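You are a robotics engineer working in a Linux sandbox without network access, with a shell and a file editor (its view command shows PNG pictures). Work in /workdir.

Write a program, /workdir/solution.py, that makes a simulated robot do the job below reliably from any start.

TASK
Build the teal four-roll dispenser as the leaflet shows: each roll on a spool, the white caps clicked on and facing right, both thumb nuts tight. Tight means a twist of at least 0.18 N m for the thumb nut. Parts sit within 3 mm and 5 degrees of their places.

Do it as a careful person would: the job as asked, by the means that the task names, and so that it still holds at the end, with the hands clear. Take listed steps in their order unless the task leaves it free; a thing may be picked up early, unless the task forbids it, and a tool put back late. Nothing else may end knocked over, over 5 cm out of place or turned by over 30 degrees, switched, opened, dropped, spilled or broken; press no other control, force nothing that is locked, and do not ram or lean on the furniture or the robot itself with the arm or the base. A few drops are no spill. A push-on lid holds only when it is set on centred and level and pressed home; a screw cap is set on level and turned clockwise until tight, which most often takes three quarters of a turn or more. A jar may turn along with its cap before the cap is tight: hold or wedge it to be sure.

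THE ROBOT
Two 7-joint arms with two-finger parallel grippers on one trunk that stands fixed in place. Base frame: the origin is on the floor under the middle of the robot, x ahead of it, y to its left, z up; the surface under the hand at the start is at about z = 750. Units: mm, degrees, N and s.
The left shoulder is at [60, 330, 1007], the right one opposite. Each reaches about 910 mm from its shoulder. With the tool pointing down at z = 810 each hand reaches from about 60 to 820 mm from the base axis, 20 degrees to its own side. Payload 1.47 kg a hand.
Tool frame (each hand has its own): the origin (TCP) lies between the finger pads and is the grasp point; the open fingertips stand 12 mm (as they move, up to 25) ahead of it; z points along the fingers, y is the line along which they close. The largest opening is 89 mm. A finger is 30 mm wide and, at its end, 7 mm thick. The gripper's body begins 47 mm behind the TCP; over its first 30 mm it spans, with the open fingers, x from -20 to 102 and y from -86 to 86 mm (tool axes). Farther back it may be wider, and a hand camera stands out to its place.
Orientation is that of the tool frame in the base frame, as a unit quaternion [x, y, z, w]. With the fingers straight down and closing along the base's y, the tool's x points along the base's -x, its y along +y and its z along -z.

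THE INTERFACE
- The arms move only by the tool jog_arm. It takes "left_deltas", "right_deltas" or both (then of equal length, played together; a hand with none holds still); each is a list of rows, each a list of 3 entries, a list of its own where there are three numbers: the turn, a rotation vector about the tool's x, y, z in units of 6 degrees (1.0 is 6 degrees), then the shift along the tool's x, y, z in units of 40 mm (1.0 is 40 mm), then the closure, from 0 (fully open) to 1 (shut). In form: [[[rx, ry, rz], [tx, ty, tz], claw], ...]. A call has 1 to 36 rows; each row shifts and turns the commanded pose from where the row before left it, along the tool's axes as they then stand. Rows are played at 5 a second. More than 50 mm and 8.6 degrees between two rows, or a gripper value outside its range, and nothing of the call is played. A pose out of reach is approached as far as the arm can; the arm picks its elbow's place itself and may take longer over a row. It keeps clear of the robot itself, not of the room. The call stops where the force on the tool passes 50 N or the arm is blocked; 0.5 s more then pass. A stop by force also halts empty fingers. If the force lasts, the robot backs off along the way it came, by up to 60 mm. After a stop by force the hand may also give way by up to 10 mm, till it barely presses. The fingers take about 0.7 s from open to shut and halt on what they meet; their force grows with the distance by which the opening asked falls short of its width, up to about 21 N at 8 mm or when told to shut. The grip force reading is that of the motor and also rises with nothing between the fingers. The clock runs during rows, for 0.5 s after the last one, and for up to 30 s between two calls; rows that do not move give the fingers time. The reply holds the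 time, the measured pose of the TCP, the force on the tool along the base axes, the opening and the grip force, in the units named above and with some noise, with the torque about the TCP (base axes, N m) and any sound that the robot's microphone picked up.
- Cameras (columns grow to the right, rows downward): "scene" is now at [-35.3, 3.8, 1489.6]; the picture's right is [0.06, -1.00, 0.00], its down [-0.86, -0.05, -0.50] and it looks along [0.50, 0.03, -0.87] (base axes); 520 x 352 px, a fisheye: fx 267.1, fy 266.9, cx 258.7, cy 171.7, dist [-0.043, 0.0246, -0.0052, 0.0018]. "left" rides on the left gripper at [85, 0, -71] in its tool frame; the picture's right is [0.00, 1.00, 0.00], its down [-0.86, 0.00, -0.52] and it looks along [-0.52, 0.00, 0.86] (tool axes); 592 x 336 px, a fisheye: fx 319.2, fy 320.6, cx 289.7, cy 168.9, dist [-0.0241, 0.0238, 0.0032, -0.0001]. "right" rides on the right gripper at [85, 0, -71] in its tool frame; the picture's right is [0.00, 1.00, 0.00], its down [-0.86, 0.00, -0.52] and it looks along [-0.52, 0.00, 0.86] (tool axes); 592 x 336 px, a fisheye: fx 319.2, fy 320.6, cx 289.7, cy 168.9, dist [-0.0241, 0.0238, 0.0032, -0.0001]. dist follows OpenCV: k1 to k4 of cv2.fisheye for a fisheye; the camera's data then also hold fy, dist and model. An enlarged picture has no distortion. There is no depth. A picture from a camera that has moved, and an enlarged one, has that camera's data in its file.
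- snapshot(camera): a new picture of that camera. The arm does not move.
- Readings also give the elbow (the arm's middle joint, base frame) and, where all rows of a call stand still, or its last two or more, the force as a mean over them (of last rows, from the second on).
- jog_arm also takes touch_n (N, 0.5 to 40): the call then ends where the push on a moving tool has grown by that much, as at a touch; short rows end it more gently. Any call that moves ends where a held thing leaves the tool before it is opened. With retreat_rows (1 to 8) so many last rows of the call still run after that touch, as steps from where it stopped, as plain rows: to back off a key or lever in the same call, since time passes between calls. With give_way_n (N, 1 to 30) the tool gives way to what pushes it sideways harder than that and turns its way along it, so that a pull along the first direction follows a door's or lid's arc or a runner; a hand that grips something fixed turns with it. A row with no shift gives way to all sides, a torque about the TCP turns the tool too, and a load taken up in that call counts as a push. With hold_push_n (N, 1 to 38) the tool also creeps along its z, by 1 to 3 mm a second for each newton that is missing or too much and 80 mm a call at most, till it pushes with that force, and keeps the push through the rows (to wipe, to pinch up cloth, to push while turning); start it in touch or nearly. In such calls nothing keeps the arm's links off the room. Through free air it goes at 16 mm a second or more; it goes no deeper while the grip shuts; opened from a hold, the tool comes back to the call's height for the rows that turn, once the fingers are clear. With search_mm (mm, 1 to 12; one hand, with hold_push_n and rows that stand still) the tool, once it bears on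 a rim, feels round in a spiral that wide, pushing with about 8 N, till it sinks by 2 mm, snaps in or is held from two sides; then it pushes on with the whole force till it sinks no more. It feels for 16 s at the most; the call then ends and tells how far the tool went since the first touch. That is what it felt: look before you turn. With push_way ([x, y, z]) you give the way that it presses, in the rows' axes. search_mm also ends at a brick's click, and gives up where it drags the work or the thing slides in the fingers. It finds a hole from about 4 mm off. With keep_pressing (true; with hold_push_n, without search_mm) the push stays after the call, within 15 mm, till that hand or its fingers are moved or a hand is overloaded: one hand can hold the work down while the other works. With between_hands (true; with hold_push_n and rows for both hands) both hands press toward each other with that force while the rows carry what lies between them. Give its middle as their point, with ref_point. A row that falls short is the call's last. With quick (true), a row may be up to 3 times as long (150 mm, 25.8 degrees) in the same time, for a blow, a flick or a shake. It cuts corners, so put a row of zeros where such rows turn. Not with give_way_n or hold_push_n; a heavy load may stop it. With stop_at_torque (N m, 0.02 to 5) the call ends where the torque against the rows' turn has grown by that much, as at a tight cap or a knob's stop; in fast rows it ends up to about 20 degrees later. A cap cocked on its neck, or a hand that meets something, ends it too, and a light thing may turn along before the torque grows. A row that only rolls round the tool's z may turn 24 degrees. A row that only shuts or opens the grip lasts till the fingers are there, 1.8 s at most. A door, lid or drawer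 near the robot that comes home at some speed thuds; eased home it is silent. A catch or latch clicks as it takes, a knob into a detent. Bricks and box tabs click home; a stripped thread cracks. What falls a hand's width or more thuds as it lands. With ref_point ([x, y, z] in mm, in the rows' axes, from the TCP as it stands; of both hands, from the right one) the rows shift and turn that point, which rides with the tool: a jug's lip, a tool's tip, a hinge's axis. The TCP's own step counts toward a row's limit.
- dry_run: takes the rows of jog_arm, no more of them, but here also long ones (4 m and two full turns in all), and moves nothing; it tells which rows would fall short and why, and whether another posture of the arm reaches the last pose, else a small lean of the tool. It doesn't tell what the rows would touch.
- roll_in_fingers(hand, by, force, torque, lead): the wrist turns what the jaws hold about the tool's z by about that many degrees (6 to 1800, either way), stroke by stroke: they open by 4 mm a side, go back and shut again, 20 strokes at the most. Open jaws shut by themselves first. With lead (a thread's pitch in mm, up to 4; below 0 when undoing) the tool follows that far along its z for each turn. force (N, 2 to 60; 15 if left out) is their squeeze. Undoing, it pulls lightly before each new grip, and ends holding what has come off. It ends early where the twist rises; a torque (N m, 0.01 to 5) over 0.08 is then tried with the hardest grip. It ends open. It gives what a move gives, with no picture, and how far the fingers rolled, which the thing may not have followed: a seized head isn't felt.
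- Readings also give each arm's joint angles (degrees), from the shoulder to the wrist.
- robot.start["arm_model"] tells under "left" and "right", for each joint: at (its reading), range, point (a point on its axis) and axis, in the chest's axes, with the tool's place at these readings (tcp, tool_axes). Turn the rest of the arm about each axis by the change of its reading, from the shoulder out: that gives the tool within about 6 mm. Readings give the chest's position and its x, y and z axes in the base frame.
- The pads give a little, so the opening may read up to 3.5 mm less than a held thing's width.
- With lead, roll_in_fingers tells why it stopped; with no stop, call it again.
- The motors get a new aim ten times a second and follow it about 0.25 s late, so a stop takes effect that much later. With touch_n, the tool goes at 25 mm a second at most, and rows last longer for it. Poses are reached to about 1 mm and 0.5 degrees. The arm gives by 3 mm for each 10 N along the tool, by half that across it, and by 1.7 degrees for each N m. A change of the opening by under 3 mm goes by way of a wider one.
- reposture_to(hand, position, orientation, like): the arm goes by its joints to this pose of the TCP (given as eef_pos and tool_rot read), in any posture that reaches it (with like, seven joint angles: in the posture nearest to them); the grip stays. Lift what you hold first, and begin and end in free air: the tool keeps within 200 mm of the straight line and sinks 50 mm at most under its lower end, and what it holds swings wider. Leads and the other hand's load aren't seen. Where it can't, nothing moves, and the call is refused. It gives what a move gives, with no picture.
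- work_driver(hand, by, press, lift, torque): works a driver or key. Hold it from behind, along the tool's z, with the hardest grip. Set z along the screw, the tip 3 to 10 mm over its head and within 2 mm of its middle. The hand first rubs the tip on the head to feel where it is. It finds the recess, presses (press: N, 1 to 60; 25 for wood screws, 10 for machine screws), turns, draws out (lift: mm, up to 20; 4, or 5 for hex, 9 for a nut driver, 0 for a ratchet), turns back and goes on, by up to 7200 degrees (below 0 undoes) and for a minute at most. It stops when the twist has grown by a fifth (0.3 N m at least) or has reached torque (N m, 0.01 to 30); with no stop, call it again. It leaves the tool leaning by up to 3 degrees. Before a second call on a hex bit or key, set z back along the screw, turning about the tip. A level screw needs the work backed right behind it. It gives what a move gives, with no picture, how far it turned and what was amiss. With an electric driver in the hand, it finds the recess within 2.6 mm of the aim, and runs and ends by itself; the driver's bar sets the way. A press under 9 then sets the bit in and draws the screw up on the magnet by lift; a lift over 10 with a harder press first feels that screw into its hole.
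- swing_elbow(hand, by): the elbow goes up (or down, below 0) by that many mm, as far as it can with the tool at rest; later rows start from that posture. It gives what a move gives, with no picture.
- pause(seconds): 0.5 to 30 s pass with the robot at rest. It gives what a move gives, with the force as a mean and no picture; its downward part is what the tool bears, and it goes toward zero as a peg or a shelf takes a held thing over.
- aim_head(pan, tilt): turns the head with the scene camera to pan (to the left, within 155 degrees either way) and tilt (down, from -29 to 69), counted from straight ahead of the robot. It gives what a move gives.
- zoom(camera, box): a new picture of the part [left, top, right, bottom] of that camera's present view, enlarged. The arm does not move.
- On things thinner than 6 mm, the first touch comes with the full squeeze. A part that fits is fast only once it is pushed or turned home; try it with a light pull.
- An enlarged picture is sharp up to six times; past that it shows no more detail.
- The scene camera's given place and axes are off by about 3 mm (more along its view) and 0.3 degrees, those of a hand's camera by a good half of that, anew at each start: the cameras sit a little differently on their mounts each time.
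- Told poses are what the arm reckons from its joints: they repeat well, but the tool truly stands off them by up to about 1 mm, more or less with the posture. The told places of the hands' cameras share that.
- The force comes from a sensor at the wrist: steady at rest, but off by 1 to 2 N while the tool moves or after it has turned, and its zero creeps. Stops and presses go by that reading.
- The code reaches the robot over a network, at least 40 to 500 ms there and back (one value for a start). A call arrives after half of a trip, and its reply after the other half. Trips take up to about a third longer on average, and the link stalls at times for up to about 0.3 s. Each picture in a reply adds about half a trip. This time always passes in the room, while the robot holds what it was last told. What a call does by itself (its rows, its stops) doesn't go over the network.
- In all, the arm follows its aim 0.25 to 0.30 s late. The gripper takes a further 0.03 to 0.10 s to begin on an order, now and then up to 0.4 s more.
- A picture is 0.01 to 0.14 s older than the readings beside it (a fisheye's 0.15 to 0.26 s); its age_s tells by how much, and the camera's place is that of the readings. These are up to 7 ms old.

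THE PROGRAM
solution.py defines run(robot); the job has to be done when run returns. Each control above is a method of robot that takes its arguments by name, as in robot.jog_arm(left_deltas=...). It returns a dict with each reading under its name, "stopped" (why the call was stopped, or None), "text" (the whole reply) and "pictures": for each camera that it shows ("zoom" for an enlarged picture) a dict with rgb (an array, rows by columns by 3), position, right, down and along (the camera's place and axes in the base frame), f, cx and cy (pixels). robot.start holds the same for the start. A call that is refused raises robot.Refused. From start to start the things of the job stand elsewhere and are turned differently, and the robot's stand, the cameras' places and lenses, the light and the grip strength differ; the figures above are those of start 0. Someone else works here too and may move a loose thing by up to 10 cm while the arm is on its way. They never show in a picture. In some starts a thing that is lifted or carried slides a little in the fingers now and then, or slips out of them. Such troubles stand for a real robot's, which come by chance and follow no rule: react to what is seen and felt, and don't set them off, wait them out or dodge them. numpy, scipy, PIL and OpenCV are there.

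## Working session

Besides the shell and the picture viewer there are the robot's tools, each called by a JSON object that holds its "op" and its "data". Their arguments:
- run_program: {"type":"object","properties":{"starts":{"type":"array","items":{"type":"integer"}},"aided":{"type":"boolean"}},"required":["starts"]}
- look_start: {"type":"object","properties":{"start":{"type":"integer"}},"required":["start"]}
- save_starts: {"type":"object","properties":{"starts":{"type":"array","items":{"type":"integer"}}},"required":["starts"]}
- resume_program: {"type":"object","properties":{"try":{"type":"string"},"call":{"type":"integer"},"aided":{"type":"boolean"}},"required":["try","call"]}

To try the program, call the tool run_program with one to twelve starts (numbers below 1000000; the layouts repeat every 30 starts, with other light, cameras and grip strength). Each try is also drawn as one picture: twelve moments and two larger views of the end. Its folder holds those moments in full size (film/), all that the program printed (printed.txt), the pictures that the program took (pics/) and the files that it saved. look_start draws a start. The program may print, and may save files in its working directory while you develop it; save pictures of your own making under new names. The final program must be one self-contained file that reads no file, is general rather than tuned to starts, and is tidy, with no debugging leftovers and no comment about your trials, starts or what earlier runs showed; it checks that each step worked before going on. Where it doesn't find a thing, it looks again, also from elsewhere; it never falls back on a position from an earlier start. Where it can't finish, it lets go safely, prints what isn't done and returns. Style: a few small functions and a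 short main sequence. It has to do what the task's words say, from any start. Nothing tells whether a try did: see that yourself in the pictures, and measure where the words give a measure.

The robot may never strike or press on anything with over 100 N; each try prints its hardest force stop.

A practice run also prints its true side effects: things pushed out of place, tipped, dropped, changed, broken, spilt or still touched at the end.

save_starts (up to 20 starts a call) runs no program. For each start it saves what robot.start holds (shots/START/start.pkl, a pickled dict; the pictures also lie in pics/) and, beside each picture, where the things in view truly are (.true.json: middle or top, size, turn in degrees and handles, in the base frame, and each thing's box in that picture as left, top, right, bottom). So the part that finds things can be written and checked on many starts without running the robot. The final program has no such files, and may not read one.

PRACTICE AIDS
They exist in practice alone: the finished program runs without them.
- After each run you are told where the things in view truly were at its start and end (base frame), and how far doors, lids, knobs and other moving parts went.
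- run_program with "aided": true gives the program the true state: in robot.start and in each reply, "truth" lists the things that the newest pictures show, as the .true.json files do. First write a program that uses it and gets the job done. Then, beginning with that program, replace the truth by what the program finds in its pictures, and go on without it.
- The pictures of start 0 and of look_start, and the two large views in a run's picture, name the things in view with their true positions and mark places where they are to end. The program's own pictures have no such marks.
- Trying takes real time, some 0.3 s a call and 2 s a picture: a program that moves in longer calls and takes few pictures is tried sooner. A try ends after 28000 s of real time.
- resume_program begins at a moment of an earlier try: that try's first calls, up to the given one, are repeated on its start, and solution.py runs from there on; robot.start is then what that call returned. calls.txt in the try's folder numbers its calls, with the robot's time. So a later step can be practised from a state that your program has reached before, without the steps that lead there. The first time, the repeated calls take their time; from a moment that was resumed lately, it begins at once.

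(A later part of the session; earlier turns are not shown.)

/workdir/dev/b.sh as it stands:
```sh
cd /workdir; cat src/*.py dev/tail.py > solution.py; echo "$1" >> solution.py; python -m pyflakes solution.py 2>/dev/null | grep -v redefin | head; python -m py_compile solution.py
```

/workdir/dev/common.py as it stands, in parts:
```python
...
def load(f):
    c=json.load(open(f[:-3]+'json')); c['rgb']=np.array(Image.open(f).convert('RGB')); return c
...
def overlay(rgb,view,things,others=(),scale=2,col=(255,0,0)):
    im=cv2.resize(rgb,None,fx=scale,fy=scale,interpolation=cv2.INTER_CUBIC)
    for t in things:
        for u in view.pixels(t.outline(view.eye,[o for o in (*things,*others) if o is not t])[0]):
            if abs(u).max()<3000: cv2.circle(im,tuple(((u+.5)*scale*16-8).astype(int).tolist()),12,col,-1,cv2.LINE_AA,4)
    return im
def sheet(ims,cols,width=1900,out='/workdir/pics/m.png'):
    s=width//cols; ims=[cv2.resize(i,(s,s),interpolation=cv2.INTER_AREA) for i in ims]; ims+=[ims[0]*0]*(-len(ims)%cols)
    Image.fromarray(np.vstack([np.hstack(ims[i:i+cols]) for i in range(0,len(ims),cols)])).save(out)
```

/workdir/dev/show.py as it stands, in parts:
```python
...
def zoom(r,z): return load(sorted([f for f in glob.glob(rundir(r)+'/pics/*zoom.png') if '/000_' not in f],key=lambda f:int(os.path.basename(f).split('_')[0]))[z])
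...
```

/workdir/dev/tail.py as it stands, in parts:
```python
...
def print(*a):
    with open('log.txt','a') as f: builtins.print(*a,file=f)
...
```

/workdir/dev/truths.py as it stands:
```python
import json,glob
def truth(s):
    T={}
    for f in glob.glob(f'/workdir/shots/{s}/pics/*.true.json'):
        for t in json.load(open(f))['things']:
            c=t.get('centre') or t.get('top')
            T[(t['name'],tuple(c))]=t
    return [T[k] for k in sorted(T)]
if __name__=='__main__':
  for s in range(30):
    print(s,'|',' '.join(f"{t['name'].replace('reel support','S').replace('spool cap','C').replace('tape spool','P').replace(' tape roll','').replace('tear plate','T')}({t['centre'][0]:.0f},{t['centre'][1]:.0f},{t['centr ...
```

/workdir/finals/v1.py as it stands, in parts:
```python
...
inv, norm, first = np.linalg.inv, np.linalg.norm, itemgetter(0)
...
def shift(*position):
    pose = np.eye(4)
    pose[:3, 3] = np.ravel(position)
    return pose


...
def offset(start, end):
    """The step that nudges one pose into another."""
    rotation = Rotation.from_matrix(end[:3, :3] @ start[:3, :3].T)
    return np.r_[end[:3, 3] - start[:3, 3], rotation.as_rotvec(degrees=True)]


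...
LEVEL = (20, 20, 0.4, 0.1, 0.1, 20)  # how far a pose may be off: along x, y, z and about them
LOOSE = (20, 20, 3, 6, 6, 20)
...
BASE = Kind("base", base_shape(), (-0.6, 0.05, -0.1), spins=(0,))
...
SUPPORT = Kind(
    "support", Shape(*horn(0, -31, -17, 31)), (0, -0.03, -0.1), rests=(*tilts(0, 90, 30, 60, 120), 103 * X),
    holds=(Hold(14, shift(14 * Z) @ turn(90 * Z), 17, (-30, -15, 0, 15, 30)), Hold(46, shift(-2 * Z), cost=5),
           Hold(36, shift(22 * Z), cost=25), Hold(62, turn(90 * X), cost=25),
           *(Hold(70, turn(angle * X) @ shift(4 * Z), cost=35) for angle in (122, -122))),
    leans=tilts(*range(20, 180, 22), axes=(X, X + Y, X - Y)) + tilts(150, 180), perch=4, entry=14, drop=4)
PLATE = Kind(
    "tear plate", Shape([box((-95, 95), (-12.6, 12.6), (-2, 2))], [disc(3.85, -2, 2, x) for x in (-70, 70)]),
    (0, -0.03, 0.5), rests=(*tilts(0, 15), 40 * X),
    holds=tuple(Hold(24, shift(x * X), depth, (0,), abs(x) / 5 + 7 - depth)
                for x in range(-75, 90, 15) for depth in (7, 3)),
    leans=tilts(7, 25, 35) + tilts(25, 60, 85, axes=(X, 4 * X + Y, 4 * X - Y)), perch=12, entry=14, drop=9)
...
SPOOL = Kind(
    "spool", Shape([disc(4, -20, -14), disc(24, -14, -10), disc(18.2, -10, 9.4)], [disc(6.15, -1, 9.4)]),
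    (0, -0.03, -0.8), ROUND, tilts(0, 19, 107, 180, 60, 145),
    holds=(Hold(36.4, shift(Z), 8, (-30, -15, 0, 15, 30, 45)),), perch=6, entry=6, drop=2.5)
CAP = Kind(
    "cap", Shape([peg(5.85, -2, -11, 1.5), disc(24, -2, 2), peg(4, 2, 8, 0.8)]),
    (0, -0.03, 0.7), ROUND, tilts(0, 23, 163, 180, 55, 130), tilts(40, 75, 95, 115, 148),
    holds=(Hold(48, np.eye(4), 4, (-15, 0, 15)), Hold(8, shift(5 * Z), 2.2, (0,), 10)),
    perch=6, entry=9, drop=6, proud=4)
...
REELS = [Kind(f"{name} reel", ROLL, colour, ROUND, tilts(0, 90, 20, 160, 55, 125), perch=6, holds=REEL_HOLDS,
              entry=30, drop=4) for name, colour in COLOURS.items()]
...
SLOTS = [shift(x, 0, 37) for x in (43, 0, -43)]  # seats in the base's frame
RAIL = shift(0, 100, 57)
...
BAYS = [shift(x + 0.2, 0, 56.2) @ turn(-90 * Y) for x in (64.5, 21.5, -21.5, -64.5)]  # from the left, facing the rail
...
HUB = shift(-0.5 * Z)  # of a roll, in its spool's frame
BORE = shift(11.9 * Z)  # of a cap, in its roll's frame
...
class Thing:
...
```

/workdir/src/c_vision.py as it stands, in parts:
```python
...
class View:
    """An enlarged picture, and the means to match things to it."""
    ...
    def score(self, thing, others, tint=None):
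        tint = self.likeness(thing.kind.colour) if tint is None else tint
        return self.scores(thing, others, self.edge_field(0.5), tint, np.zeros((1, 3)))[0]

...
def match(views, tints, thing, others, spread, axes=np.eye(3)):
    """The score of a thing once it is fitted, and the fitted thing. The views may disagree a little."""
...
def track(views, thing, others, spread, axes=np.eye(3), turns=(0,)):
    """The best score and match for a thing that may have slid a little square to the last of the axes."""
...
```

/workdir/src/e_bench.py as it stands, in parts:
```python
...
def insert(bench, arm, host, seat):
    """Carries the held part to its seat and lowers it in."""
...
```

```bash
cd /workdir && cat dev/show.py; grep zoom runs/041_start48/calls.txt | awk '{printf "%s:%s ", $1, $2}'; echo; ls runs/041_start48/pics | grep png | tr '\n' ' '
```

```text
from common import *
import os
KINDS={k.name:k for k in [v for v in list(globals().values()) if isinstance(v,Kind)]+ROLLS+REELS}
def unpack(p): return Thing(KINDS[p[0]],p[1],[unpack(f) for f in p[2]])
def rundir(r): return sorted(glob.glob(f'/workdir/runs/*{r}'))[-1]
def zoom(r,z): return load(sorted([f for f in glob.glob(rundir(r)+'/pics/*zoom.png') if '/000_' not in f],key=lambda f:int(os.path.basename(f).split('_')[0]))[z])
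def views(r,x): return [View(zoom(r,z),c,[unpack(f) for f in F]) for z,c,F in x[1]]
def view(r,x,z): return [View(zoom(r,z),c,[unpack(f) for f in F]) for y,c,F in x[1] if y==z][0]
def recs(r): return pickle.load(open(rundir(r)+'/recs.pkl','rb'))
if __name__=='__main__':
    ims=[]
    for a in sys.argv[1:]:
        if 'start' in a: r=a; R=recs(r); continue
        z=int(a.strip('r')); p=zoom(r,z); q=[x for x in R if x[0]==z] or [x for x in R if x[1][0][0]==z and len(x[1])==2]
        if not q or 'r' in a: ims.append(p['rgb']); continue
        T=[unpack(x[7]) for x in q]; ims.append(overlay(p['rgb'],view(r,q[0],z),T))
    n=min(len(ims),3) if len(ims)!=4 else 2; sheet(ims,n,min(1500,n*620))
9:11.8 12:14.7 14:16.6 16:23.0 23:32.9 28:40.5 29:41.9 30:72.0 38:83.4 50:97.9 58:113.1 64:119.7 72:131.2 84:148.7 90:158.3 102:172.5 108:192.4 121:208.3 124:211.0 132:226.1 138:233.0 146:242.7 158:257.7 166:271.4 172:279.4 179:289.4 188:301.6 194:311.1 199:317.9 207:329.9 218:345.1 224:353.5 233:515.5 238:523.2 244:531.3 254:544.0 260:552.6 268:715.2 273:720.9 281:733.3 293:751.6 301:770.6 310:781.8 323:800.2 331:816.0 339:827.0 343:832.2 350:842.3 364:862.3 374:878.7 381:888.0 387:896.1 396:908.7 402:918.5 407:926.7 417:941.2 425:956.7 433:967.8 437:972.0 445:981.9 457:1001.1 467:1018.4 473:1027.0 480:1038.5 487:1046.9 495:1067.0 497:1073.0 503:1081.2 509:1089.3 522:1107.3 528:1117.1 536:1127.8 548:1144.4 556:1159.7 564:1170.8 568:1174.4 575:1183.4 589:1203.6 599:1222.2 606:1231.8 614:1243.1 628:1263.5 636:1280.5 646:1292.8 659:1309.8 665:1318.3 673:1329.3 677:1335.9 683:1344.2 697:1363.3 707:1380.8 
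000_left.png 000_right.png 000_scene.png 011_zoom.png 014_zoom.png 016_zoom.png 019_zoom.png 027_zoom.png 033_zoom.png 034_zoom.png 036_zoom.png 047_zoom.png 061_zoom.png 071_zoom.png 078_zoom.png 088_zoom.png 102_zoom.png 109_zoom.png 123_zoom.png 130_zoom.png 145_zoom.png 148_zoom.png 157_zoom.png 163_zoom.png 172_zoom.png 185_zoom.png 194_zoom.png 201_zoom.png 208_zoom.png 218_zoom.png 225_zoom.png 230_zoom.png 239_zoom.png 251_zoom.png 257_zoom.png 269_zoom.png 274_zoom.png 280_zoom.png 291_zoom.png 297_zoom.png 308_zoom.png 313_zoom.png 321_zoom.png 333_zoom.png 342_zoom.png 351_zoom.png 365_zoom.png 373_zoom.png 381_zoom.png 385_zoom.png 393_zoom.png 407_zoom.png 417_zoom.png 425_zoom.png 431_zoom.png 440_zoom.png 446_zoom.png 452_zoom.png 462_zoom.png 470_zoom.png 478_zoom.png 482_zoom.png 491_zoom.png 503_zoom.png 513_zoom.png 519_zoom.png 527_zoom.png 534_zoom.png 542_zoom.png 544_zoom.png 550_zoom.png 557_zoom.png 570_zoom.png 576_zoom.png 584_zoom.png 597_zoom.png 605_zoom.png 613_zoom.png 617_zoom.png 624_zoom.png 638_zoom.png 649_zoom.png 656_zoom.png 664_zoom.png 678_zoom.png 687_zoom.png 697_zoom.png 710_zoom.png 716_zoom.png 724_zoom.png 728_zoom.png 735_zoom.png 749_zoom.png 759_zoom.png 
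```

```bash
cd /workdir && python - <<'E'
import cv2,numpy as np
fs=[513,519,527,534,542,544,550,557,570]
ims=[cv2.resize(cv2.imread(f'runs/041_start48/pics/{f}_zoom.png'),(480,480)) for f in fs]
for i,f in zip(ims,fs): cv2.putText(i,str(f),(5,25),0,0.8,(0,255,255),2)
cv2.imwrite('pics/m.png',np.vstack([np.hstack(ims[k:k+3]) for k in (0,3,6)]))
E
```

```text
(no output)
```

View /workdir/pics/m.png

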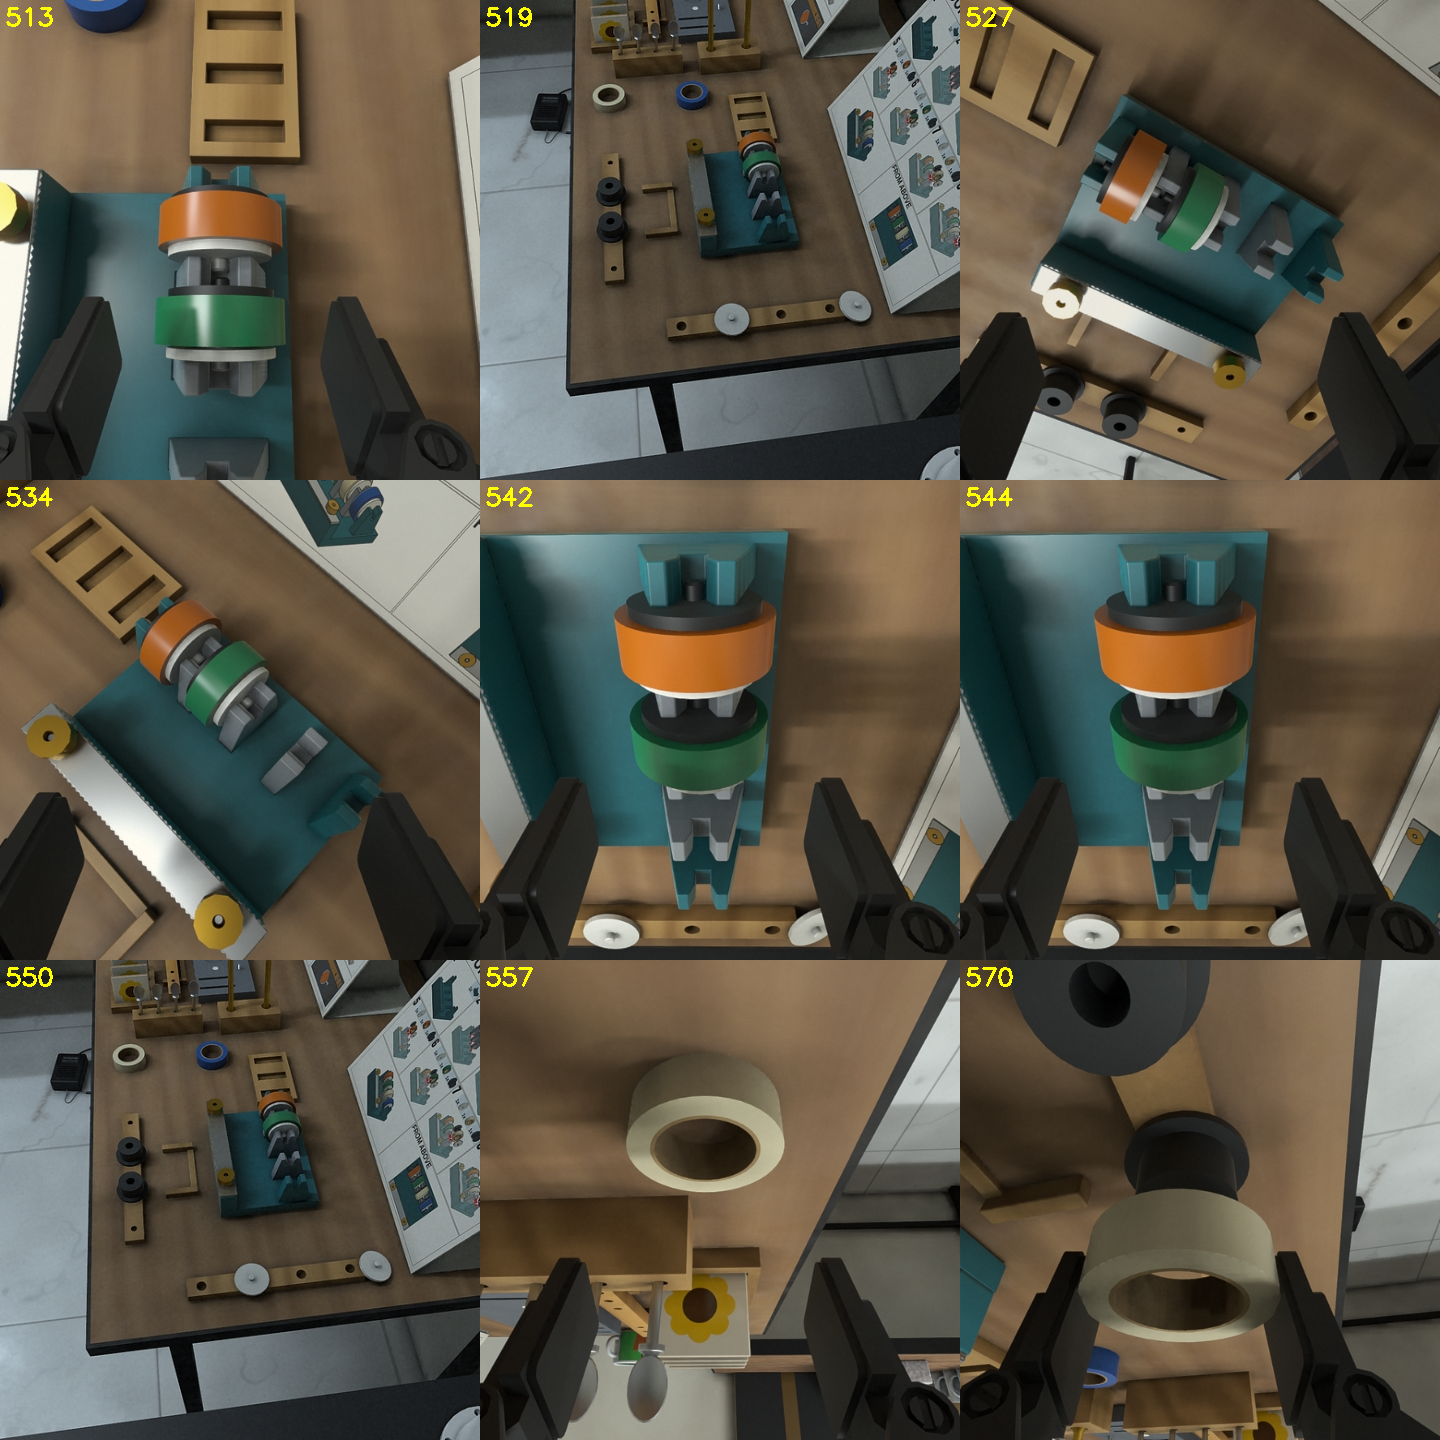

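```bash
cd /workdir && cat dev/common.py | head -40; cat > /tmp/t.py <<'E'
import sys; sys.path.insert(0,'/workdir/dev')
from common import *
np.set_printoptions(precision=2,suppress=True)
for f in (513,542):
    p=load(f'/workdir/runs/041_start48/pics/{f}_zoom.png')
    v=View(p,np.eye(4))
    base=Thing(BASE,shift(535,-159,750),[Thing(SUPPORT,s) for s in SLOTS]+[Thing(PLATE,RAIL)]+[Thing(REELS[0],BAYS[0],[Thing(SPOOL, inv(HUB)), Thing(CAP, BORE)])])
    reel=Thing(REELS[1],base.pose@BAYS[1],[Thing(SPOOL, inv(HUB)), Thing(CAP, BORE)])
    s,b=track([v],base,[reel],LEVEL); print(s,offset(base.pose,b.pose))
    reel.pose=b.pose@BAYS[1]
    s,r=track([v],reel,[b],LOOSE); print(s,offset(reel.pose,r.pose))
E
python /tmp/t.py
```

```text
import sys,json,glob,time,pickle
sys.path.insert(0,'/workdir/dev')
exec(compile(''.join(open(f).read() for f in sorted(glob.glob('/workdir/src/*.py'))),'/workdir/solution.py','exec'))
from PIL import Image
from truths import truth
np.set_printoptions(precision=2,suppress=True,linewidth=170)
def load(f):
    c=json.load(open(f[:-3]+'json')); c['rgb']=np.array(Image.open(f).convert('RGB')); return c
STARTS=(0,2,8,9,12,14,17,20,22,25,28,29)
def survey_pics(s): return [load(f) for f in sorted(glob.glob(f'/workdir/runs/011_start{s}/pics/*zoom.png'))]
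def overlay(rgb,view,things,others=(),scale=2,col=(255,0,0)):
    im=cv2.resize(rgb,None,fx=scale,fy=scale,interpolation=cv2.INTER_CUBIC)
    for t in things:
        for u in view.pixels(t.outline(view.eye,[o for o in (*things,*others) if o is not t])[0]):
            if abs(u).max()<3000: cv2.circle(im,tuple(((u+.5)*scale*16-8).astype(int).tolist()),12,col,-1,cv2.LINE_AA,4)
    return im
def sheet(ims,cols,width=1900,out='/workdir/pics/m.png'):
    s=width//cols; ims=[cv2.resize(i,(s,s),interpolation=cv2.INTER_AREA) for i in ims]; ims+=[ims[0]*0]*(-len(ims)%cols)
    Image.fromarray(np.vstack([np.hstack(ims[i:i+cols]) for i in range(0,len(ims),cols)])).save(out)
0.63256216 [-1.2   2.61  0.37  0.02 -0.    0.32]
0.5771818 [ 0.07 -0.96  5.77  2.81  0.24 -0.21]
0.6008765 [ 0.27  2.85  0.47 -0.    0.03  0.25]
0.81955236 [ 1.06 -0.44  0.89 -0.08 -0.16 -0.25]
```

```bash
cd /workdir && cat >> /tmp/t.py <<'E'
    if f==513:
        ims=[overlay(p['rgb'],v,[x],[b]) for x in (reel,r)]; H=len(ims[0]); print(H)
        print(v.score(reel,[b]), match([v],[None],reel,[b],LEVEL)[0], offset(reel.pose,match([v],[None],reel,[b],LEVEL)[1].pose))
        sheet([i[int(H*.45):int(H*.9),int(H*.24):int(H*.69)] for i in ims],2,1400)
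E
python /tmp/t.py
```

```text
0.63256216 [-1.2   2.61  0.37  0.02 -0.    0.32]
0.5771818 [ 0.07 -0.96  5.77  2.81  0.24 -0.21]
1184
0.3641726 0.4101146 [-0.33 -0.63  0.17  0.    0.   -0.17]
0.6008765 [ 0.27  2.85  0.47 -0.    0.03  0.25]
0.81955236 [ 1.06 -0.44  0.89 -0.08 -0.16 -0.25]
```

View /workdir/pics/m.png

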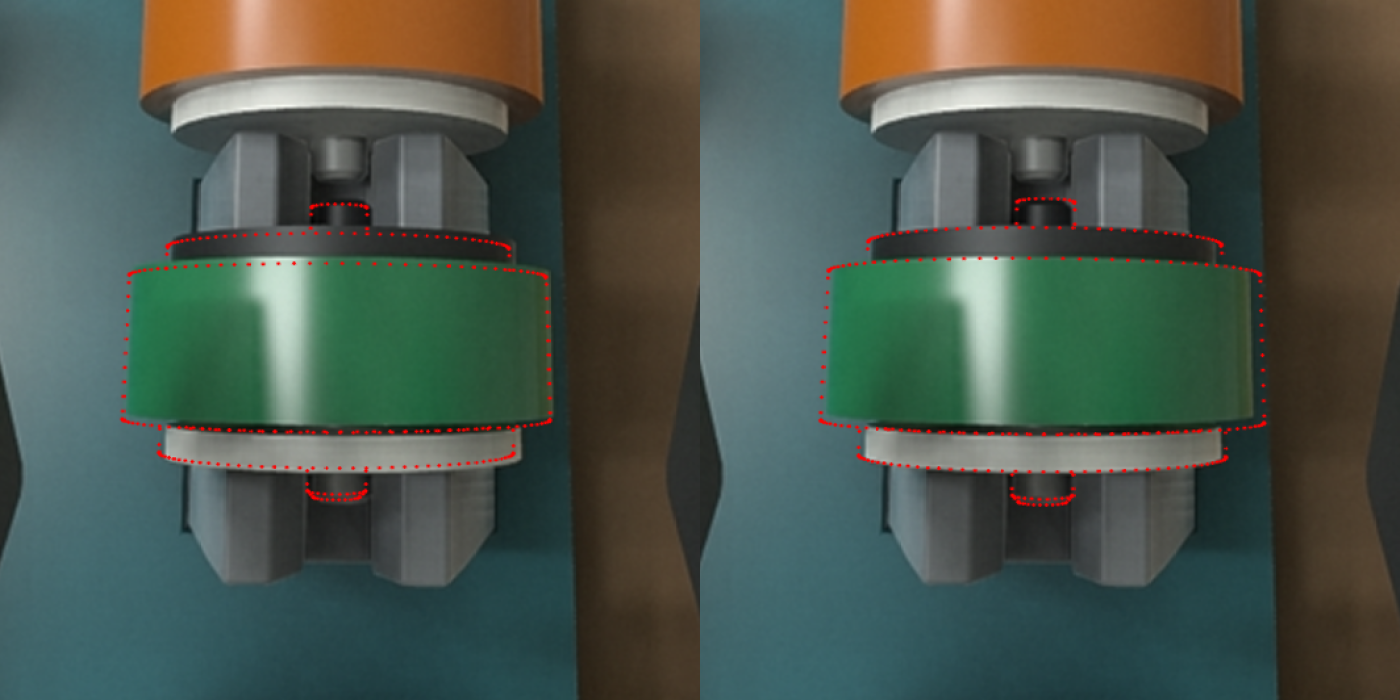

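```bash
cd /workdir && python - <<'E'
import cv2,numpy as np,glob
fs=[f'runs/041_start48/pics/{f}_zoom.png' for f in (417,513,527,649,759)]+sorted(glob.glob('runs/041_start33/pics/*zoom.png'))[-1:]
ims=[cv2.resize(cv2.imread(f)[200:560,110:470] if '527' not in f else cv2.imread(f)[100:400,120:420],(500,500),interpolation=cv2.INTER_CUBIC) for f in fs]
cv2.imwrite('pics/m.png',np.vstack([np.hstack(ims[k:k+3]) for k in (0,3)]))
E
grep -h "see .* reel" runs/03[5-9]*/log.txt runs/040*/log.txt | awk '$0~/ 80[0-9]\.| 81[0-9]\./' | tail -40 | cut -c1-120
```

```text
c488 z62   see orange reel 0.77 [ 599.6 -110.3  805.4] t90.8 moved [-0.3 -1.  -0.7] ERR [ 0.6 -0.3  0.4] t90
c716 z89   see green reel 0.75 [ 555.3 -110.5  804.1] t92.1 moved [-0.9 -0.3 -1.7] ERR [-0.7 -0.5 -0.9] t90
c963 z118   see cream reel 0.80 [ 513.9 -110.4  805.4] t89.5 moved [ 0.4 -0.9 -0.3] ERR [-0.1 -0.4  0.4] t90
c1859 z245   see blue reel 0.87 [ 468.6 -109.7  804.4] t90.2 moved [-1.3  0.4 -0.9] ERR [-1.4 -0.7 -0.6] t90
c415 z56   see orange reel 0.72 [ 597.8 -159.8  805.4] t89.6 moved [ 0.1  0.4 -1. ] ERR [-1.2 -0.8  0.4] t90
c676 z85   see green reel 0.82 [ 555.  -159.4  805.1] t90.2 moved [-0.7 -0.2 -1.2] ERR [-1.  -0.4  0.1] t90
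c1048 z128   see cream reel 0.73 [ 512.1 -160.7  804.6] t89.8 moved [ 0.4 -0.9 -0.5] ERR [-1.9 -0.7 -0.4] t90
c1302 z156   see blue reel 0.68 [ 468.2 -160.3  805.1] t91.0 moved [-0.4 -0.4  0.2] ERR [-0.8 -1.3  0.1] t90
c450 z60   see orange reel 0.73 [ 600.1 -206.9  805.4] t89.8 moved [ 0.2  0.6 -0.5] ERR [0.1 1.1 0.4] t90
c604 z78   see green reel 0.72 [ 556.9 -208.   804.7] t90.2 moved [-0.2  0.8  0.4] ERR [-0.1  2.  -0.3] t90
c606 z79   see green reel 0.82 [ 556.8 -208.1  804.4] t90.4 moved [-0.2 -0.  -0.3] ERR [-0.2  1.9 -0.6] t90
c819 z103   see cream reel 0.77 [ 512.9 -206.5  805.1] t90.0 moved [-0.7  1.1 -0.8] ERR [-0.1  1.5  0.1] t90
c1047 z128   see blue reel 0.84 [ 470.4 -206.4  804.6] t90.6 moved [-0.3  0.7 -1.5] ERR [ 0.4  1.6 -0.4] t90
```

View /workdir/pics/m.png

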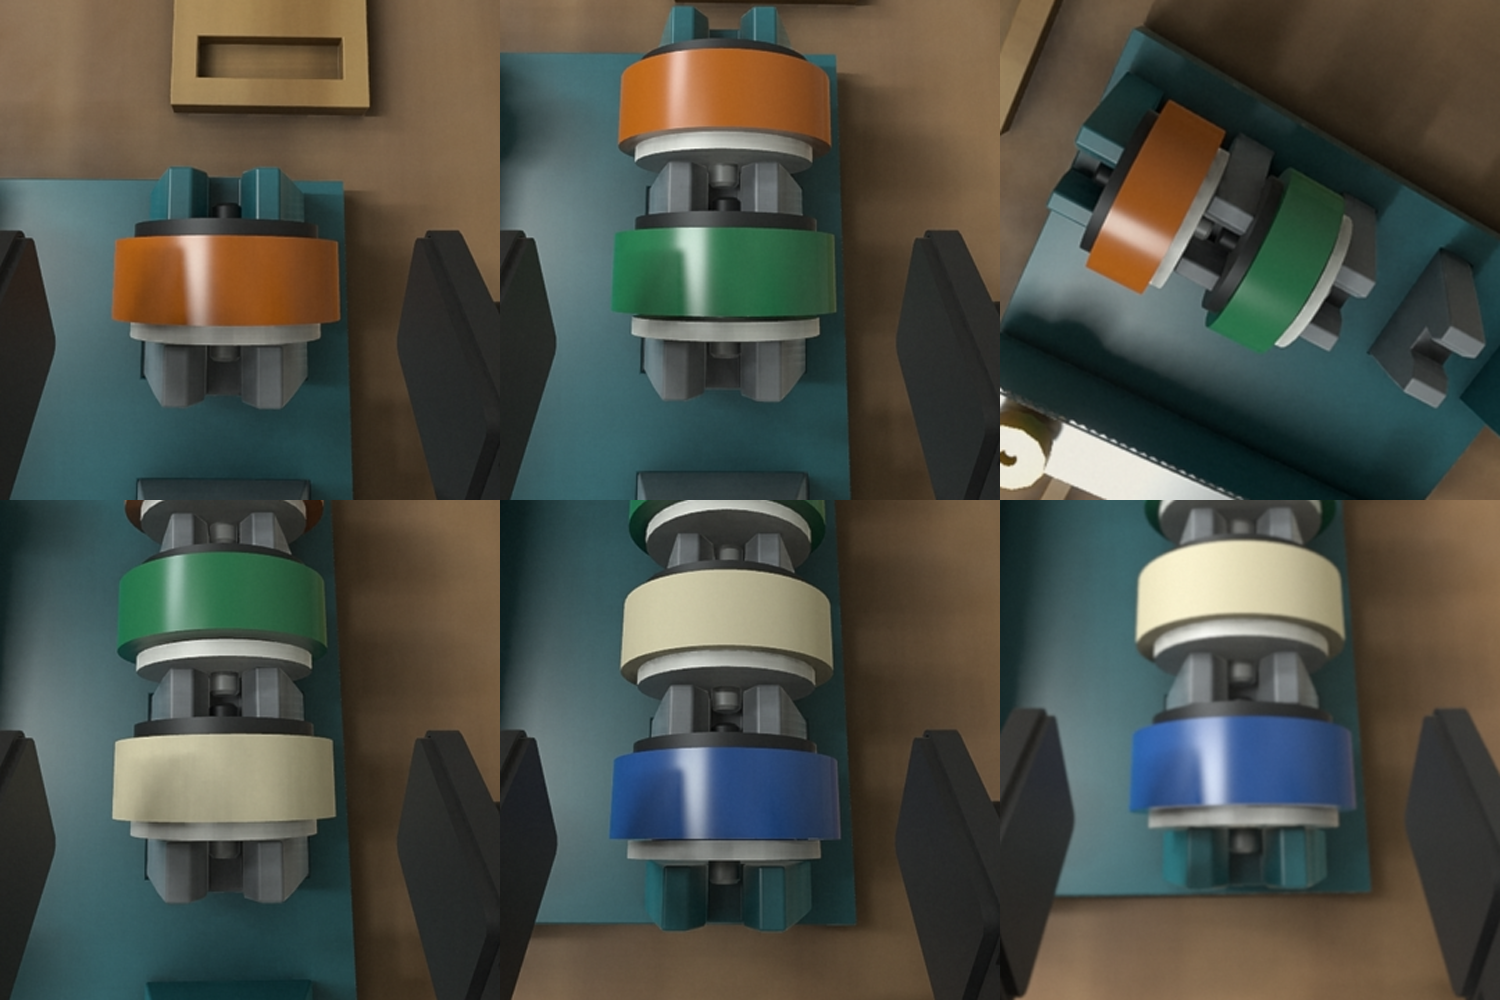

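```bash
cd /workdir && grep -E "snap|hold_push_n=20" runs/03[2-9]*/log.txt | cut -c6-170 | head -70; sed -n 440,470p runs/041_start48/calls.txt | tr '\n' ';'
```

```text
032_start28/log.txt:c311 z42    jog_ hold_push_n=20 [642.  135.7 814.8] F [-9.   2.2 19.2] w 14.4 heard: snap
032_start28/log.txt:c409 z54    jog_ hold_push_n=20 [574.7 132.8 814.6] F [-5.   1.4 18.5] w 14.4 heard: snap
032_start28/log.txt:c501 z66    jog_ hold_push_n=20 [503.1 133.2 814.4] F [-6.9  2.8 19.3] w 14.4 heard: snap
032_start28/log.txt:c598 z80    jog_ hold_push_n=20 [432.8 132.  814.4] F [-6.8  4.8 21.5] w 14.4 heard: snap
032_start4/log.txt:c301 z42    jog_ hold_push_n=20 [641.2  81.4 814.7] F [-6.1  3.4 19.6] w 14.7 heard: snap
032_start4/log.txt:c400 z54    jog_ hold_push_n=20 [570.3  81.5 814.4] F [-6.6  4.  19.9] w 14.5 heard: snap
032_start4/log.txt:c491 z66    jog_ hold_push_n=20 [501.7  81.5 814.5] F [-6.5  4.8 20. ] w 14.5 heard: snap
032_start4/log.txt:c590 z79    jog_ hold_push_n=20 [430.4  81.2 814.4] F [-5.9  5.1 20.3] w 14.5 heard: snap
034_start12/log.txt:c356 z50    jog_ hold_push_n=20 [641.5 133.8 814.6] F [-6.8  2.9 19.5] w 14.8 heard: snap
034_start12/log.txt:c885 z135    jog_ hold_push_n=20 [571.7 131.5 814.4] F [-5.7  2.3 20. ] w 13.6
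034_start12/log.txt:c1276 z189    jog_ hold_push_n=20 [500.5 130.6 814.5] F [-5.1  2.2 19.3] w 14.4
034_start17/log.txt:c352 z47    jog_ touch_n=4 [638.8 132.7 815.4] F [-0.9  0.2  2.8] w 8.0 heard: snap
034_start17/log.txt:c361 z48    jog_ hold_push_n=20 [642.6 133.  814.4] F [-6.9  3.4 20.1] w 15.0
034_start17/log.txt:c552 z74    jog_ hold_push_n=20 [570.9 131.6 814.1] F [-5.8  1.9 19.3] w 13.3 heard: snap
035_start11/log.txt:c330 z44    jog_ touch_n=4 [639.7  82.8 815.3] F [ 1.1 -1.4  2.5] w 8.0 heard: snap
035_start11/log.txt:c339 z45    jog_ hold_push_n=20 [641.9  81.  814.3] F [-3.1  0.6 17. ] w 12.8
035_start11/log.txt:c385 z52    jog_ hold_push_n=20 [641.5  82.4 814.2] F [-7.   3.6 20. ] w 14.4
035_start25/log.txt:c293 z40    jog_ hold_push_n=20 [641.8 132.1 814.6] F [-8.4  2.1 19.9] w 14.7 heard: snap
035_start25/log.txt:c644 z80    jog_ hold_push_n=20 [430.3 130.4 814.6] F [-3.4  3.1 19.5] w 12.5 heard: snap
035_start25/log.txt:c892 z109    jog_ hold_push_n=20 [571.6 133.5 814.3] F [-2.4  1.7 17.5] w 14.1 heard: snap
035_start25/log.txt:c1750 z232    jog_ hold_push_n=20 [641.6 131.8 814.7] F [-8.5  3.1 20. ] w 14.4 heard: snap
038_start11/log.txt:c366 z50    jog_ hold_push_n=20 [641.4  80.6 814.2] F [-8.1  4.1 20.2] w 14.8 heard: snap
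038_start11/log.txt:c554 z72    jog_ hold_push_n=20 [430.7  80.4 814.3] F [-5.6  4.7 19.9] w 14.8 heard: snap
038_start11/log.txt:c822 z101    jog_ hold_push_n=20 [572.3  79.8 814.3] F [-4.1  2.2 17.8] w 12.8 heard: snap
038_start11/log.txt:c1261 z151    jog_ hold_push_n=20 [501.4  81.2 814.4] F [-5.7  2.9 20.4] w 14.4 heard: snap
038_start14/log.txt:c407 z55    jog_ hold_push_n=20 [641.8  30.9 814.6] F [-6.   3.7 19.3] w 14.3 heard: snap
038_start14/log.txt:c546 z71    jog_ hold_push_n=20 [432.6  32.3 814.5] F [-6.3  4.1 19.6] w 14.3 heard: snap
038_start14/log.txt:c742 z94    jog_ hold_push_n=20 [570.6  33.6 814.6] F [-7.9  3.9 20.4] w 14.0 heard: snap
038_start14/log.txt:c961 z118    jog_ [499.8  34.5 814.9] F [0.6 0.1 2.8] w 17.7 heard: snap
038_start14/log.txt:c969 z119    jog_ hold_push_n=20 [500.4  32.6 814.6] F [-4.9  4.7 19.4] w 14.3
440 977.1 s reposture_to;441 978.3 s reposture_to;442 979.5 s reposture_to;443 980.7 s reposture_to;444 981.8 s pause;445 981.9 s zoom;446 986.0 s reposture_to;447 988.2 s jog_arm;448 989.6 s jog_arm;449 991.1 s jog_arm;450 992.5 s reposture_to;451 994.5 s reposture_to;452 996.4 s reposture_to;453 998.2 s reposture_to;454 999.1 s reposture_to;455 999.9 s reposture_to;456 1001.0 s pause;457 1001.1 s zoom;458 1003.9 s reposture_to;459 1006.3 s jog_arm;460 1007.5 s jog_arm;461 1009.0 s jog_arm;462 1010.7 s jog_arm;463 1014.6 s jog_arm;464 1015.8 s jog_arm;465 1017.2 s jog_arm;466 1018.4 s pause;467 1018.4 s zoom;468 1020.9 s reposture_to;469 1022.4 s reposture_to;470 1023.8 s reposture_to;
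```

```bash
cd /workdir && sh dev/b.sh ""
```

```text
(no output)
```

{"op": "run_program", "data": {"starts": [5,7,10,13,15,19], "aided": true}}

```text
start 5: the program ran to its end; ended at 1294 s after 648 calls; force stops 0; side effects: none; picture: runs/042_start5/film.png
truly, at the start (base frame, mm): reel support middle [762.0, -122.0, 785.0], turned 180.0 degrees; reel support middle [720.0, -122.0, 785.0], turned 180.0 degrees; reel support middle [678.0, -122.0, 785.0], turned 180.0 degrees; tape spool middle [640.0, 133.0, 771.0], turned 180.0 degrees; orange tape roll middle [675.0, 59.0, 759.0], turned 175.0 degrees; tape spool middle [570.0, 133.0, 771.0], turned 180.0 degrees; green tape roll middle [322.0, 142.0, 759.0], turned -11.0 degrees; tape spool middle [500.0, 133.0, 771.0], turned 180.0 degrees; cream tape roll middle [790.0, 143.0, 759.0], turned 41.0 degrees; tape spool middle [430.0, 133.0, 771.0], turned 180.0 degrees; blue tape roll middle [755.0, 23.0, 759.0], turned -178.0 degrees; tear plate middle [519.0, 76.0, 764.0], turned 179.0 degrees; spool cap middle [323.0, 43.0, 765.0], turned 180.0 degrees; spool cap middle [323.0, -27.0, 765.0], turned 180.0 degrees; spool cap middle [323.0, -97.0, 765.0], turned 180.0 degrees; spool cap middle [297.0, -200.0, 760.0], turned -6.0 degrees
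truly, at the end (base frame, mm): reel support middle [492.0, -109.0, 787.0], turned -180.0 degrees; reel support middle [578.0, -108.0, 787.0], turned -180.0 degrees; reel support middle [535.0, -108.0, 787.0], turned -179.0 degrees; tape spool middle [605.0, -108.0, 806.0], turned 91.0 degrees; orange tape roll middle [600.0, -108.0, 805.0], turned 91.0 degrees; tape spool middle [518.0, -109.0, 806.0], turned 90.0 degrees; green tape roll middle [556.0, -108.0, 805.0], turned -89.0 degrees; tape spool middle [475.0, -109.0, 806.0], turned 90.0 degrees; cream tape roll middle [513.0, -109.0, 805.0], turned -89.0 degrees; tape spool middle [561.0, -108.0, 806.0], turned 90.0 degrees; blue tape roll middle [470.0, -109.0, 805.0], turned -90.0 degrees; tear plate middle [535.0, -8.0, 807.0], turned -180.0 degrees; spool cap middle [460.0, -109.0, 806.0], turned 90.0 degrees; spool cap middle [546.0, -109.0, 806.0], turned 91.0 degrees; spool cap middle [503.0, -109.0, 806.0], turned 91.0 degrees; spool cap middle [589.0, -108.0, 806.0], turned 91.0 degrees

start 7: the program ran to its end; ended at 1268 s after 629 calls; force stops 0; side effects: none; picture: runs/042_start7/film.png
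truly, at the start (base frame, mm): reel support middle [762.0, -122.0, 785.0], turned 180.0 degrees; reel support middle [720.0, -122.0, 785.0], turned 180.0 degrees; reel support middle [678.0, -122.0, 785.0], turned 180.0 degrees; tape spool middle [640.0, 133.0, 771.0], turned 180.0 degrees; orange tape roll middle [702.0, -25.0, 759.0], turned -180.0 degrees; tape spool middle [570.0, 133.0, 771.0], turned 180.0 degrees; green tape roll middle [322.0, 118.0, 759.0], turned 180.0 degrees; tape spool middle [500.0, 133.0, 771.0], turned 180.0 degrees; cream tape roll middle [767.0, 148.0, 759.0], turned -166.0 degrees; tape spool middle [430.0, 133.0, 771.0], turned 180.0 degrees; blue tape roll middle [754.0, 60.0, 759.0], turned -16.0 degrees; tear plate middle [535.0, 61.0, 764.0], turned 180.0 degrees; spool cap middle [323.0, 43.0, 765.0], turned 180.0 degrees; spool cap middle [323.0, -27.0, 765.0], turned 180.0 degrees; spool cap middle [323.0, -97.0, 765.0], turned 180.0 degrees; spool cap middle [323.0, -167.0, 765.0], turned 180.0 degrees
truly, at the end (base frame, mm): reel support middle [490.0, -107.0, 787.0], turned 180.0 degrees; reel support middle [576.0, -108.0, 787.0], turned 179.0 degrees; reel support middle [534.0, -107.0, 787.0], turned 180.0 degrees; tape spool middle [602.0, -107.0, 806.0], turned 89.0 degrees; orange tape roll middle [597.0, -107.0, 805.0], turned 89.0 degrees; tape spool middle [516.0, -106.0, 806.0], turned 89.0 degrees; green tape roll middle [555.0, -107.0, 805.0], turned 89.0 degrees; tape spool middle [474.0, -106.0, 806.0], turned 89.0 degrees; cream tape roll middle [511.0, -106.0, 805.0], turned 89.0 degrees; tape spool middle [560.0, -107.0, 806.0], turned -97.0 degrees; blue tape roll middle [469.0, -106.0, 805.0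], turned -91.0 degrees; tear plate middle [534.0, -7.0, 807.0], turned 179.0 degrees; spool cap middle [501.0, -106.0, 806.0], turned 89.0 degrees; spool cap middle [545.0, -107.0, 806.0], turned 90.0 degrees; spool cap middle [587.0, -107.0, 806.0], turned -90.0 degrees; spool cap middle [458.0, -106.0, 806.0], turned 90.0 degrees

start 10: the program ran to its end; ended at 1338 s after 625 calls; force stops 0; side effects: none; picture: runs/042_start10/film.png
truly, at the start (base frame, mm): reel support middle [762.0, -122.0, 785.0], turned 180.0 degrees; reel support middle [720.0, -122.0, 785.0], turned 180.0 degrees; reel support middle [678.0, -122.0, 785.0], turned 180.0 degrees; tape spool middle [640.0, 133.0, 771.0], turned 180.0 degrees; orange tape roll middle [687.0, 29.0, 759.0], turned 155.0 degrees; tape spool middle [570.0, 133.0, 771.0], turned 180.0 degrees; green tape roll middle [321.0, 125.0, 759.0], turned -146.0 degrees; tape spool middle [500.0, 133.0, 771.0], turned 180.0 degrees; cream tape roll middle [744.0, 139.0, 759.0], turned 133.0 degrees; tape spool middle [430.0, 133.0, 771.0], turned 180.0 degrees; blue tape roll middle [782.0, 17.0, 759.0], turned -41.0 degrees; tear plate middle [534.0, 72.0, 764.0], turned -176.0 degrees; spool cap middle [323.0, 43.0, 765.0], turned 180.0 degrees; spool cap middle [323.0, -27.0, 765.0], turned 180.0 degrees; spool cap middle [323.0, -97.0, 765.0], turned 180.0 degrees; spool cap middle [326.0, -198.0, 761.0], turned 74.0 degrees
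truly, at the end (base frame, mm): reel support middle [492.0, -108.0, 787.0], turned 180.0 degrees; reel support middle [578.0, -108.0, 787.0], turned 180.0 degrees; reel support middle [535.0, -108.0, 787.0], turned 180.0 degrees; tape spool middle [604.0, -107.0, 806.0], turned 90.0 degrees; orange tape roll middle [599.0, -107.0, 805.0], turned 90.0 degrees; tape spool middle [519.0, -107.0, 806.0], turned 90.0 degrees; green tape roll middle [556.0, -107.0, 805.0], turned 90.0 degrees; tape spool middle [475.0, -108.0, 806.0], turned 90.0 degrees; cream tape roll middle [513.0, -107.0, 805.0], turned 90.0 degrees; tape spool middle [561.0, -107.0, 806.0], turned 93.0 degrees; blue tape roll middle [470.0, -108.0, 805.0], turned 90.0 degrees; tear plate middle [535.0, -9.0, 807.0], turned 180.0 degrees; spool cap middle [503.0, -107.0, 806.0], turned 90.0 degrees; spool cap middle [546.0, -107.0, 806.0], turned 90.0 degrees; spool cap middle [589.0, -107.0, 806.0], turned -90.0 degrees; spool cap middle [459.0, -108.0, 806.0], turned 90.0 degrees

start 13: the program ran to its end; ended at 1282 s after 673 calls; force stops 0; side effects: none; picture: runs/042_start13/film.png
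truly, at the start (base frame, mm): reel support middle [762.0, -122.0, 785.0], turned 180.0 degrees; reel support middle [720.0, -122.0, 785.0], turned 180.0 degrees; reel support middle [678.0, -122.0, 785.0], turned 180.0 degrees; tape spool middle [640.0, 133.0, 771.0], turned 180.0 degrees; orange tape roll middle [725.0, 46.0, 759.0], turned -178.0 degrees; tape spool middle [570.0, 133.0, 771.0], turned 180.0 degrees; green tape roll middle [331.0, 126.0, 759.0], turned 169.0 degrees; tape spool middle [500.0, 133.0, 771.0], turned 180.0 degrees; cream tape roll middle [752.0, 143.0, 759.0], turned -118.0 degrees; tape spool middle [430.0, 133.0, 771.0], turned 180.0 degrees; blue tape roll middle [796.0, -41.0, 759.0], turned 115.0 degrees; tear plate middle [540.0, 80.0, 764.0], turned -180.0 degrees; spool cap middle [323.0, 43.0, 765.0], turned 180.0 degrees; spool cap middle [323.0, -27.0, 765.0], turned 180.0 degrees; spool cap middle [323.0, -97.0, 765.0], turned 180.0 degrees; spool cap middle [285.0, -195.0, 759.0], turned 147.0 degrees
truly, at the end (base frame, mm): reel support middle [491.0, -109.0, 787.0], turned -179.0 degrees; reel support middle [578.0, -108.0, 787.0], turned -179.0 degrees; reel support middle [534.0, -109.0, 787.0], turned -179.0 degrees; tape spool middle [604.0, -109.0, 806.0], turned 91.0 degrees; orange tape roll middle [599.0, -109.0, 805.0], turned -21.0 degrees; tape spool middle [517.0, -109.0, 806.0], turned 91.0 degrees; green tape roll middle [556.0, -109.0, 805.0], turned -89.0 degrees; tape spool middle [474.0, -110.0, 806.0], turned 91.0 degrees; cream tape roll middle [512.0, -110.0, 805.0], turned -89.0 degrees; tape spool middle [561.0, -109.0, 806.0], turned -89.0 degrees; blue tape roll middle [469.0, -110.0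, 805.0], turned -89.0 degrees; tear plate middle [534.0, -9.0, 807.0], turned -179.0 degrees; spool cap middle [459.0, -110.0, 806.0], turned 91.0 degrees; spool cap middle [545.0, -109.0, 806.0], turned 91.0 degrees; spool cap middle [502.0, -110.0, 806.0], turned 90.0 degrees; spool cap middle [588.0, -109.0, 806.0], turned 91.0 degrees

start 15: the program ran to its end; ended at 1473 s after 738 calls; force stops 0; side effects: none; picture: runs/042_start15/film.png
truly, at the start (base frame, mm): reel support middle [762.0, -122.0, 785.0], turned 180.0 degrees; reel support middle [720.0, -122.0, 785.0], turned 180.0 degrees; reel support middle [678.0, -122.0, 785.0], turned 180.0 degrees; tape spool middle [649.0, 175.0, 765.0], turned 32.0 degrees; orange tape roll middle [673.0, 65.0, 759.0], turned 179.0 degrees; tape spool middle [570.0, 133.0, 771.0], turned 180.0 degrees; green tape roll middle [332.0, 126.0, 759.0], turned -170.0 degrees; tape spool middle [500.0, 133.0, 771.0], turned 180.0 degrees; cream tape roll middle [794.0, 95.0, 759.0], turned 22.0 degrees; tape spool middle [430.0, 133.0, 771.0], turned 180.0 degrees; blue tape roll middle [727.0, -26.0, 759.0], turned 147.0 degrees; tear plate middle [531.0, 67.0, 764.0], turned 177.0 degrees; spool cap middle [323.0, 43.0, 765.0], turned 180.0 degrees; spool cap middle [323.0, -27.0, 765.0], turned 180.0 degrees; spool cap middle [323.0, -97.0, 765.0], turned 180.0 degrees; spool cap middle [318.0, -208.0, 760.0], turned 8.0 degrees
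truly, at the end (base frame, mm): reel support middle [492.0, -109.0, 787.0], turned -180.0 degrees; reel support middle [578.0, -109.0, 787.0], turned -180.0 degrees; reel support middle [535.0, -109.0, 787.0], turned -180.0 degrees; tape spool middle [604.0, -109.0, 806.0], turned 90.0 degrees; orange tape roll middle [599.0, -109.0, 805.0], turned 90.0 degrees; tape spool middle [519.0, -110.0, 806.0], turned 90.0 degrees; green tape roll middle [557.0, -109.0, 805.0], turned -90.0 degrees; tape spool middle [475.0, -110.0, 806.0], turned 90.0 degrees; cream tape roll middle [513.0, -110.0, 805.0], turned 96.0 degrees; tape spool middle [562.0, -109.0, 806.0], turned -90.0 degrees; blue tape roll middle [470.0, -110.0, 805.0], turned 90.0 degrees; tear plate middle [534.0, -9.0, 807.0], turned -180.0 degrees; spool cap middle [547.0, -109.0, 806.0], turned 90.0 degrees; spool cap middle [589.0, -109.0, 806.0], turned 90.0 degrees; spool cap middle [503.0, -110.0, 806.0], turned 90.0 degrees; spool cap middle [460.0, -110.0, 806.0], turned 89.0 degrees

start 19: the program ran to its end; ended at 1254 s after 627 calls; force stops 0; side effects: none; picture: runs/042_start19/film.png
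truly, at the start (base frame, mm): reel support middle [762.0, -122.0, 785.0], turned 180.0 degrees; reel support middle [720.0, -122.0, 785.0], turned 180.0 degrees; reel support middle [678.0, -122.0, 785.0], turned 180.0 degrees; tape spool middle [640.0, 133.0, 771.0], turned 180.0 degrees; orange tape roll middle [679.0, 25.0, 759.0], turned -179.0 degrees; tape spool middle [570.0, 133.0, 771.0], turned 180.0 degrees; green tape roll middle [354.0, 144.0, 759.0], turned 98.0 degrees; tape spool middle [500.0, 133.0, 771.0], turned 180.0 degrees; cream tape roll middle [775.0, 93.0, 759.0], turned -105.0 degrees; tape spool middle [430.0, 133.0, 771.0], turned 180.0 degrees; blue tape roll middle [769.0, -5.0, 759.0], turned 118.0 degrees; tear plate middle [535.0, 61.0, 764.0], turned 180.0 degrees; spool cap middle [323.0, 43.0, 765.0], turned 180.0 degrees; spool cap middle [323.0, -27.0, 765.0], turned 180.0 degrees; spool cap middle [323.0, -97.0, 765.0], turned 180.0 degrees; spool cap middle [317.0, -200.0, 760.0], turned -164.0 degrees
truly, at the end (base frame, mm): reel support middle [492.0, -109.0, 787.0], turned -180.0 degrees; reel support middle [578.0, -109.0, 787.0], turned -180.0 degrees; reel support middle [535.0, -109.0, 787.0], turned -180.0 degrees; tape spool middle [605.0, -108.0, 806.0], turned 90.0 degrees; orange tape roll middle [600.0, -108.0, 805.0], turned 90.0 degrees; tape spool middle [519.0, -108.0, 806.0], turned 90.0 degrees; green tape roll middle [557.0, -108.0, 805.0], turned -90.0 degrees; tape spool middle [476.0, -109.0, 806.0], turned 90.0 degrees; cream tape roll middle [514.0, -108.0, 805.0], turned -90.0 degrees; tape spool middle [562.0, -108.0, 806.0], turned 90.0 degrees; blue tape roll middle [471.0, -109.0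, 805.0], turned -90.0 degrees; tear plate middle [534.0, -9.0, 807.0], turned 180.0 degrees; spool cap middle [504.0, -108.0, 806.0], turned 90.0 degrees; spool cap middle [547.0, -108.0, 806.0], turned 90.0 degrees; spool cap middle [590.0, -108.0, 806.0], turned -89.0 degrees; spool cap middle [461.0, -109.0, 806.0], turned -90.0 degrees
```

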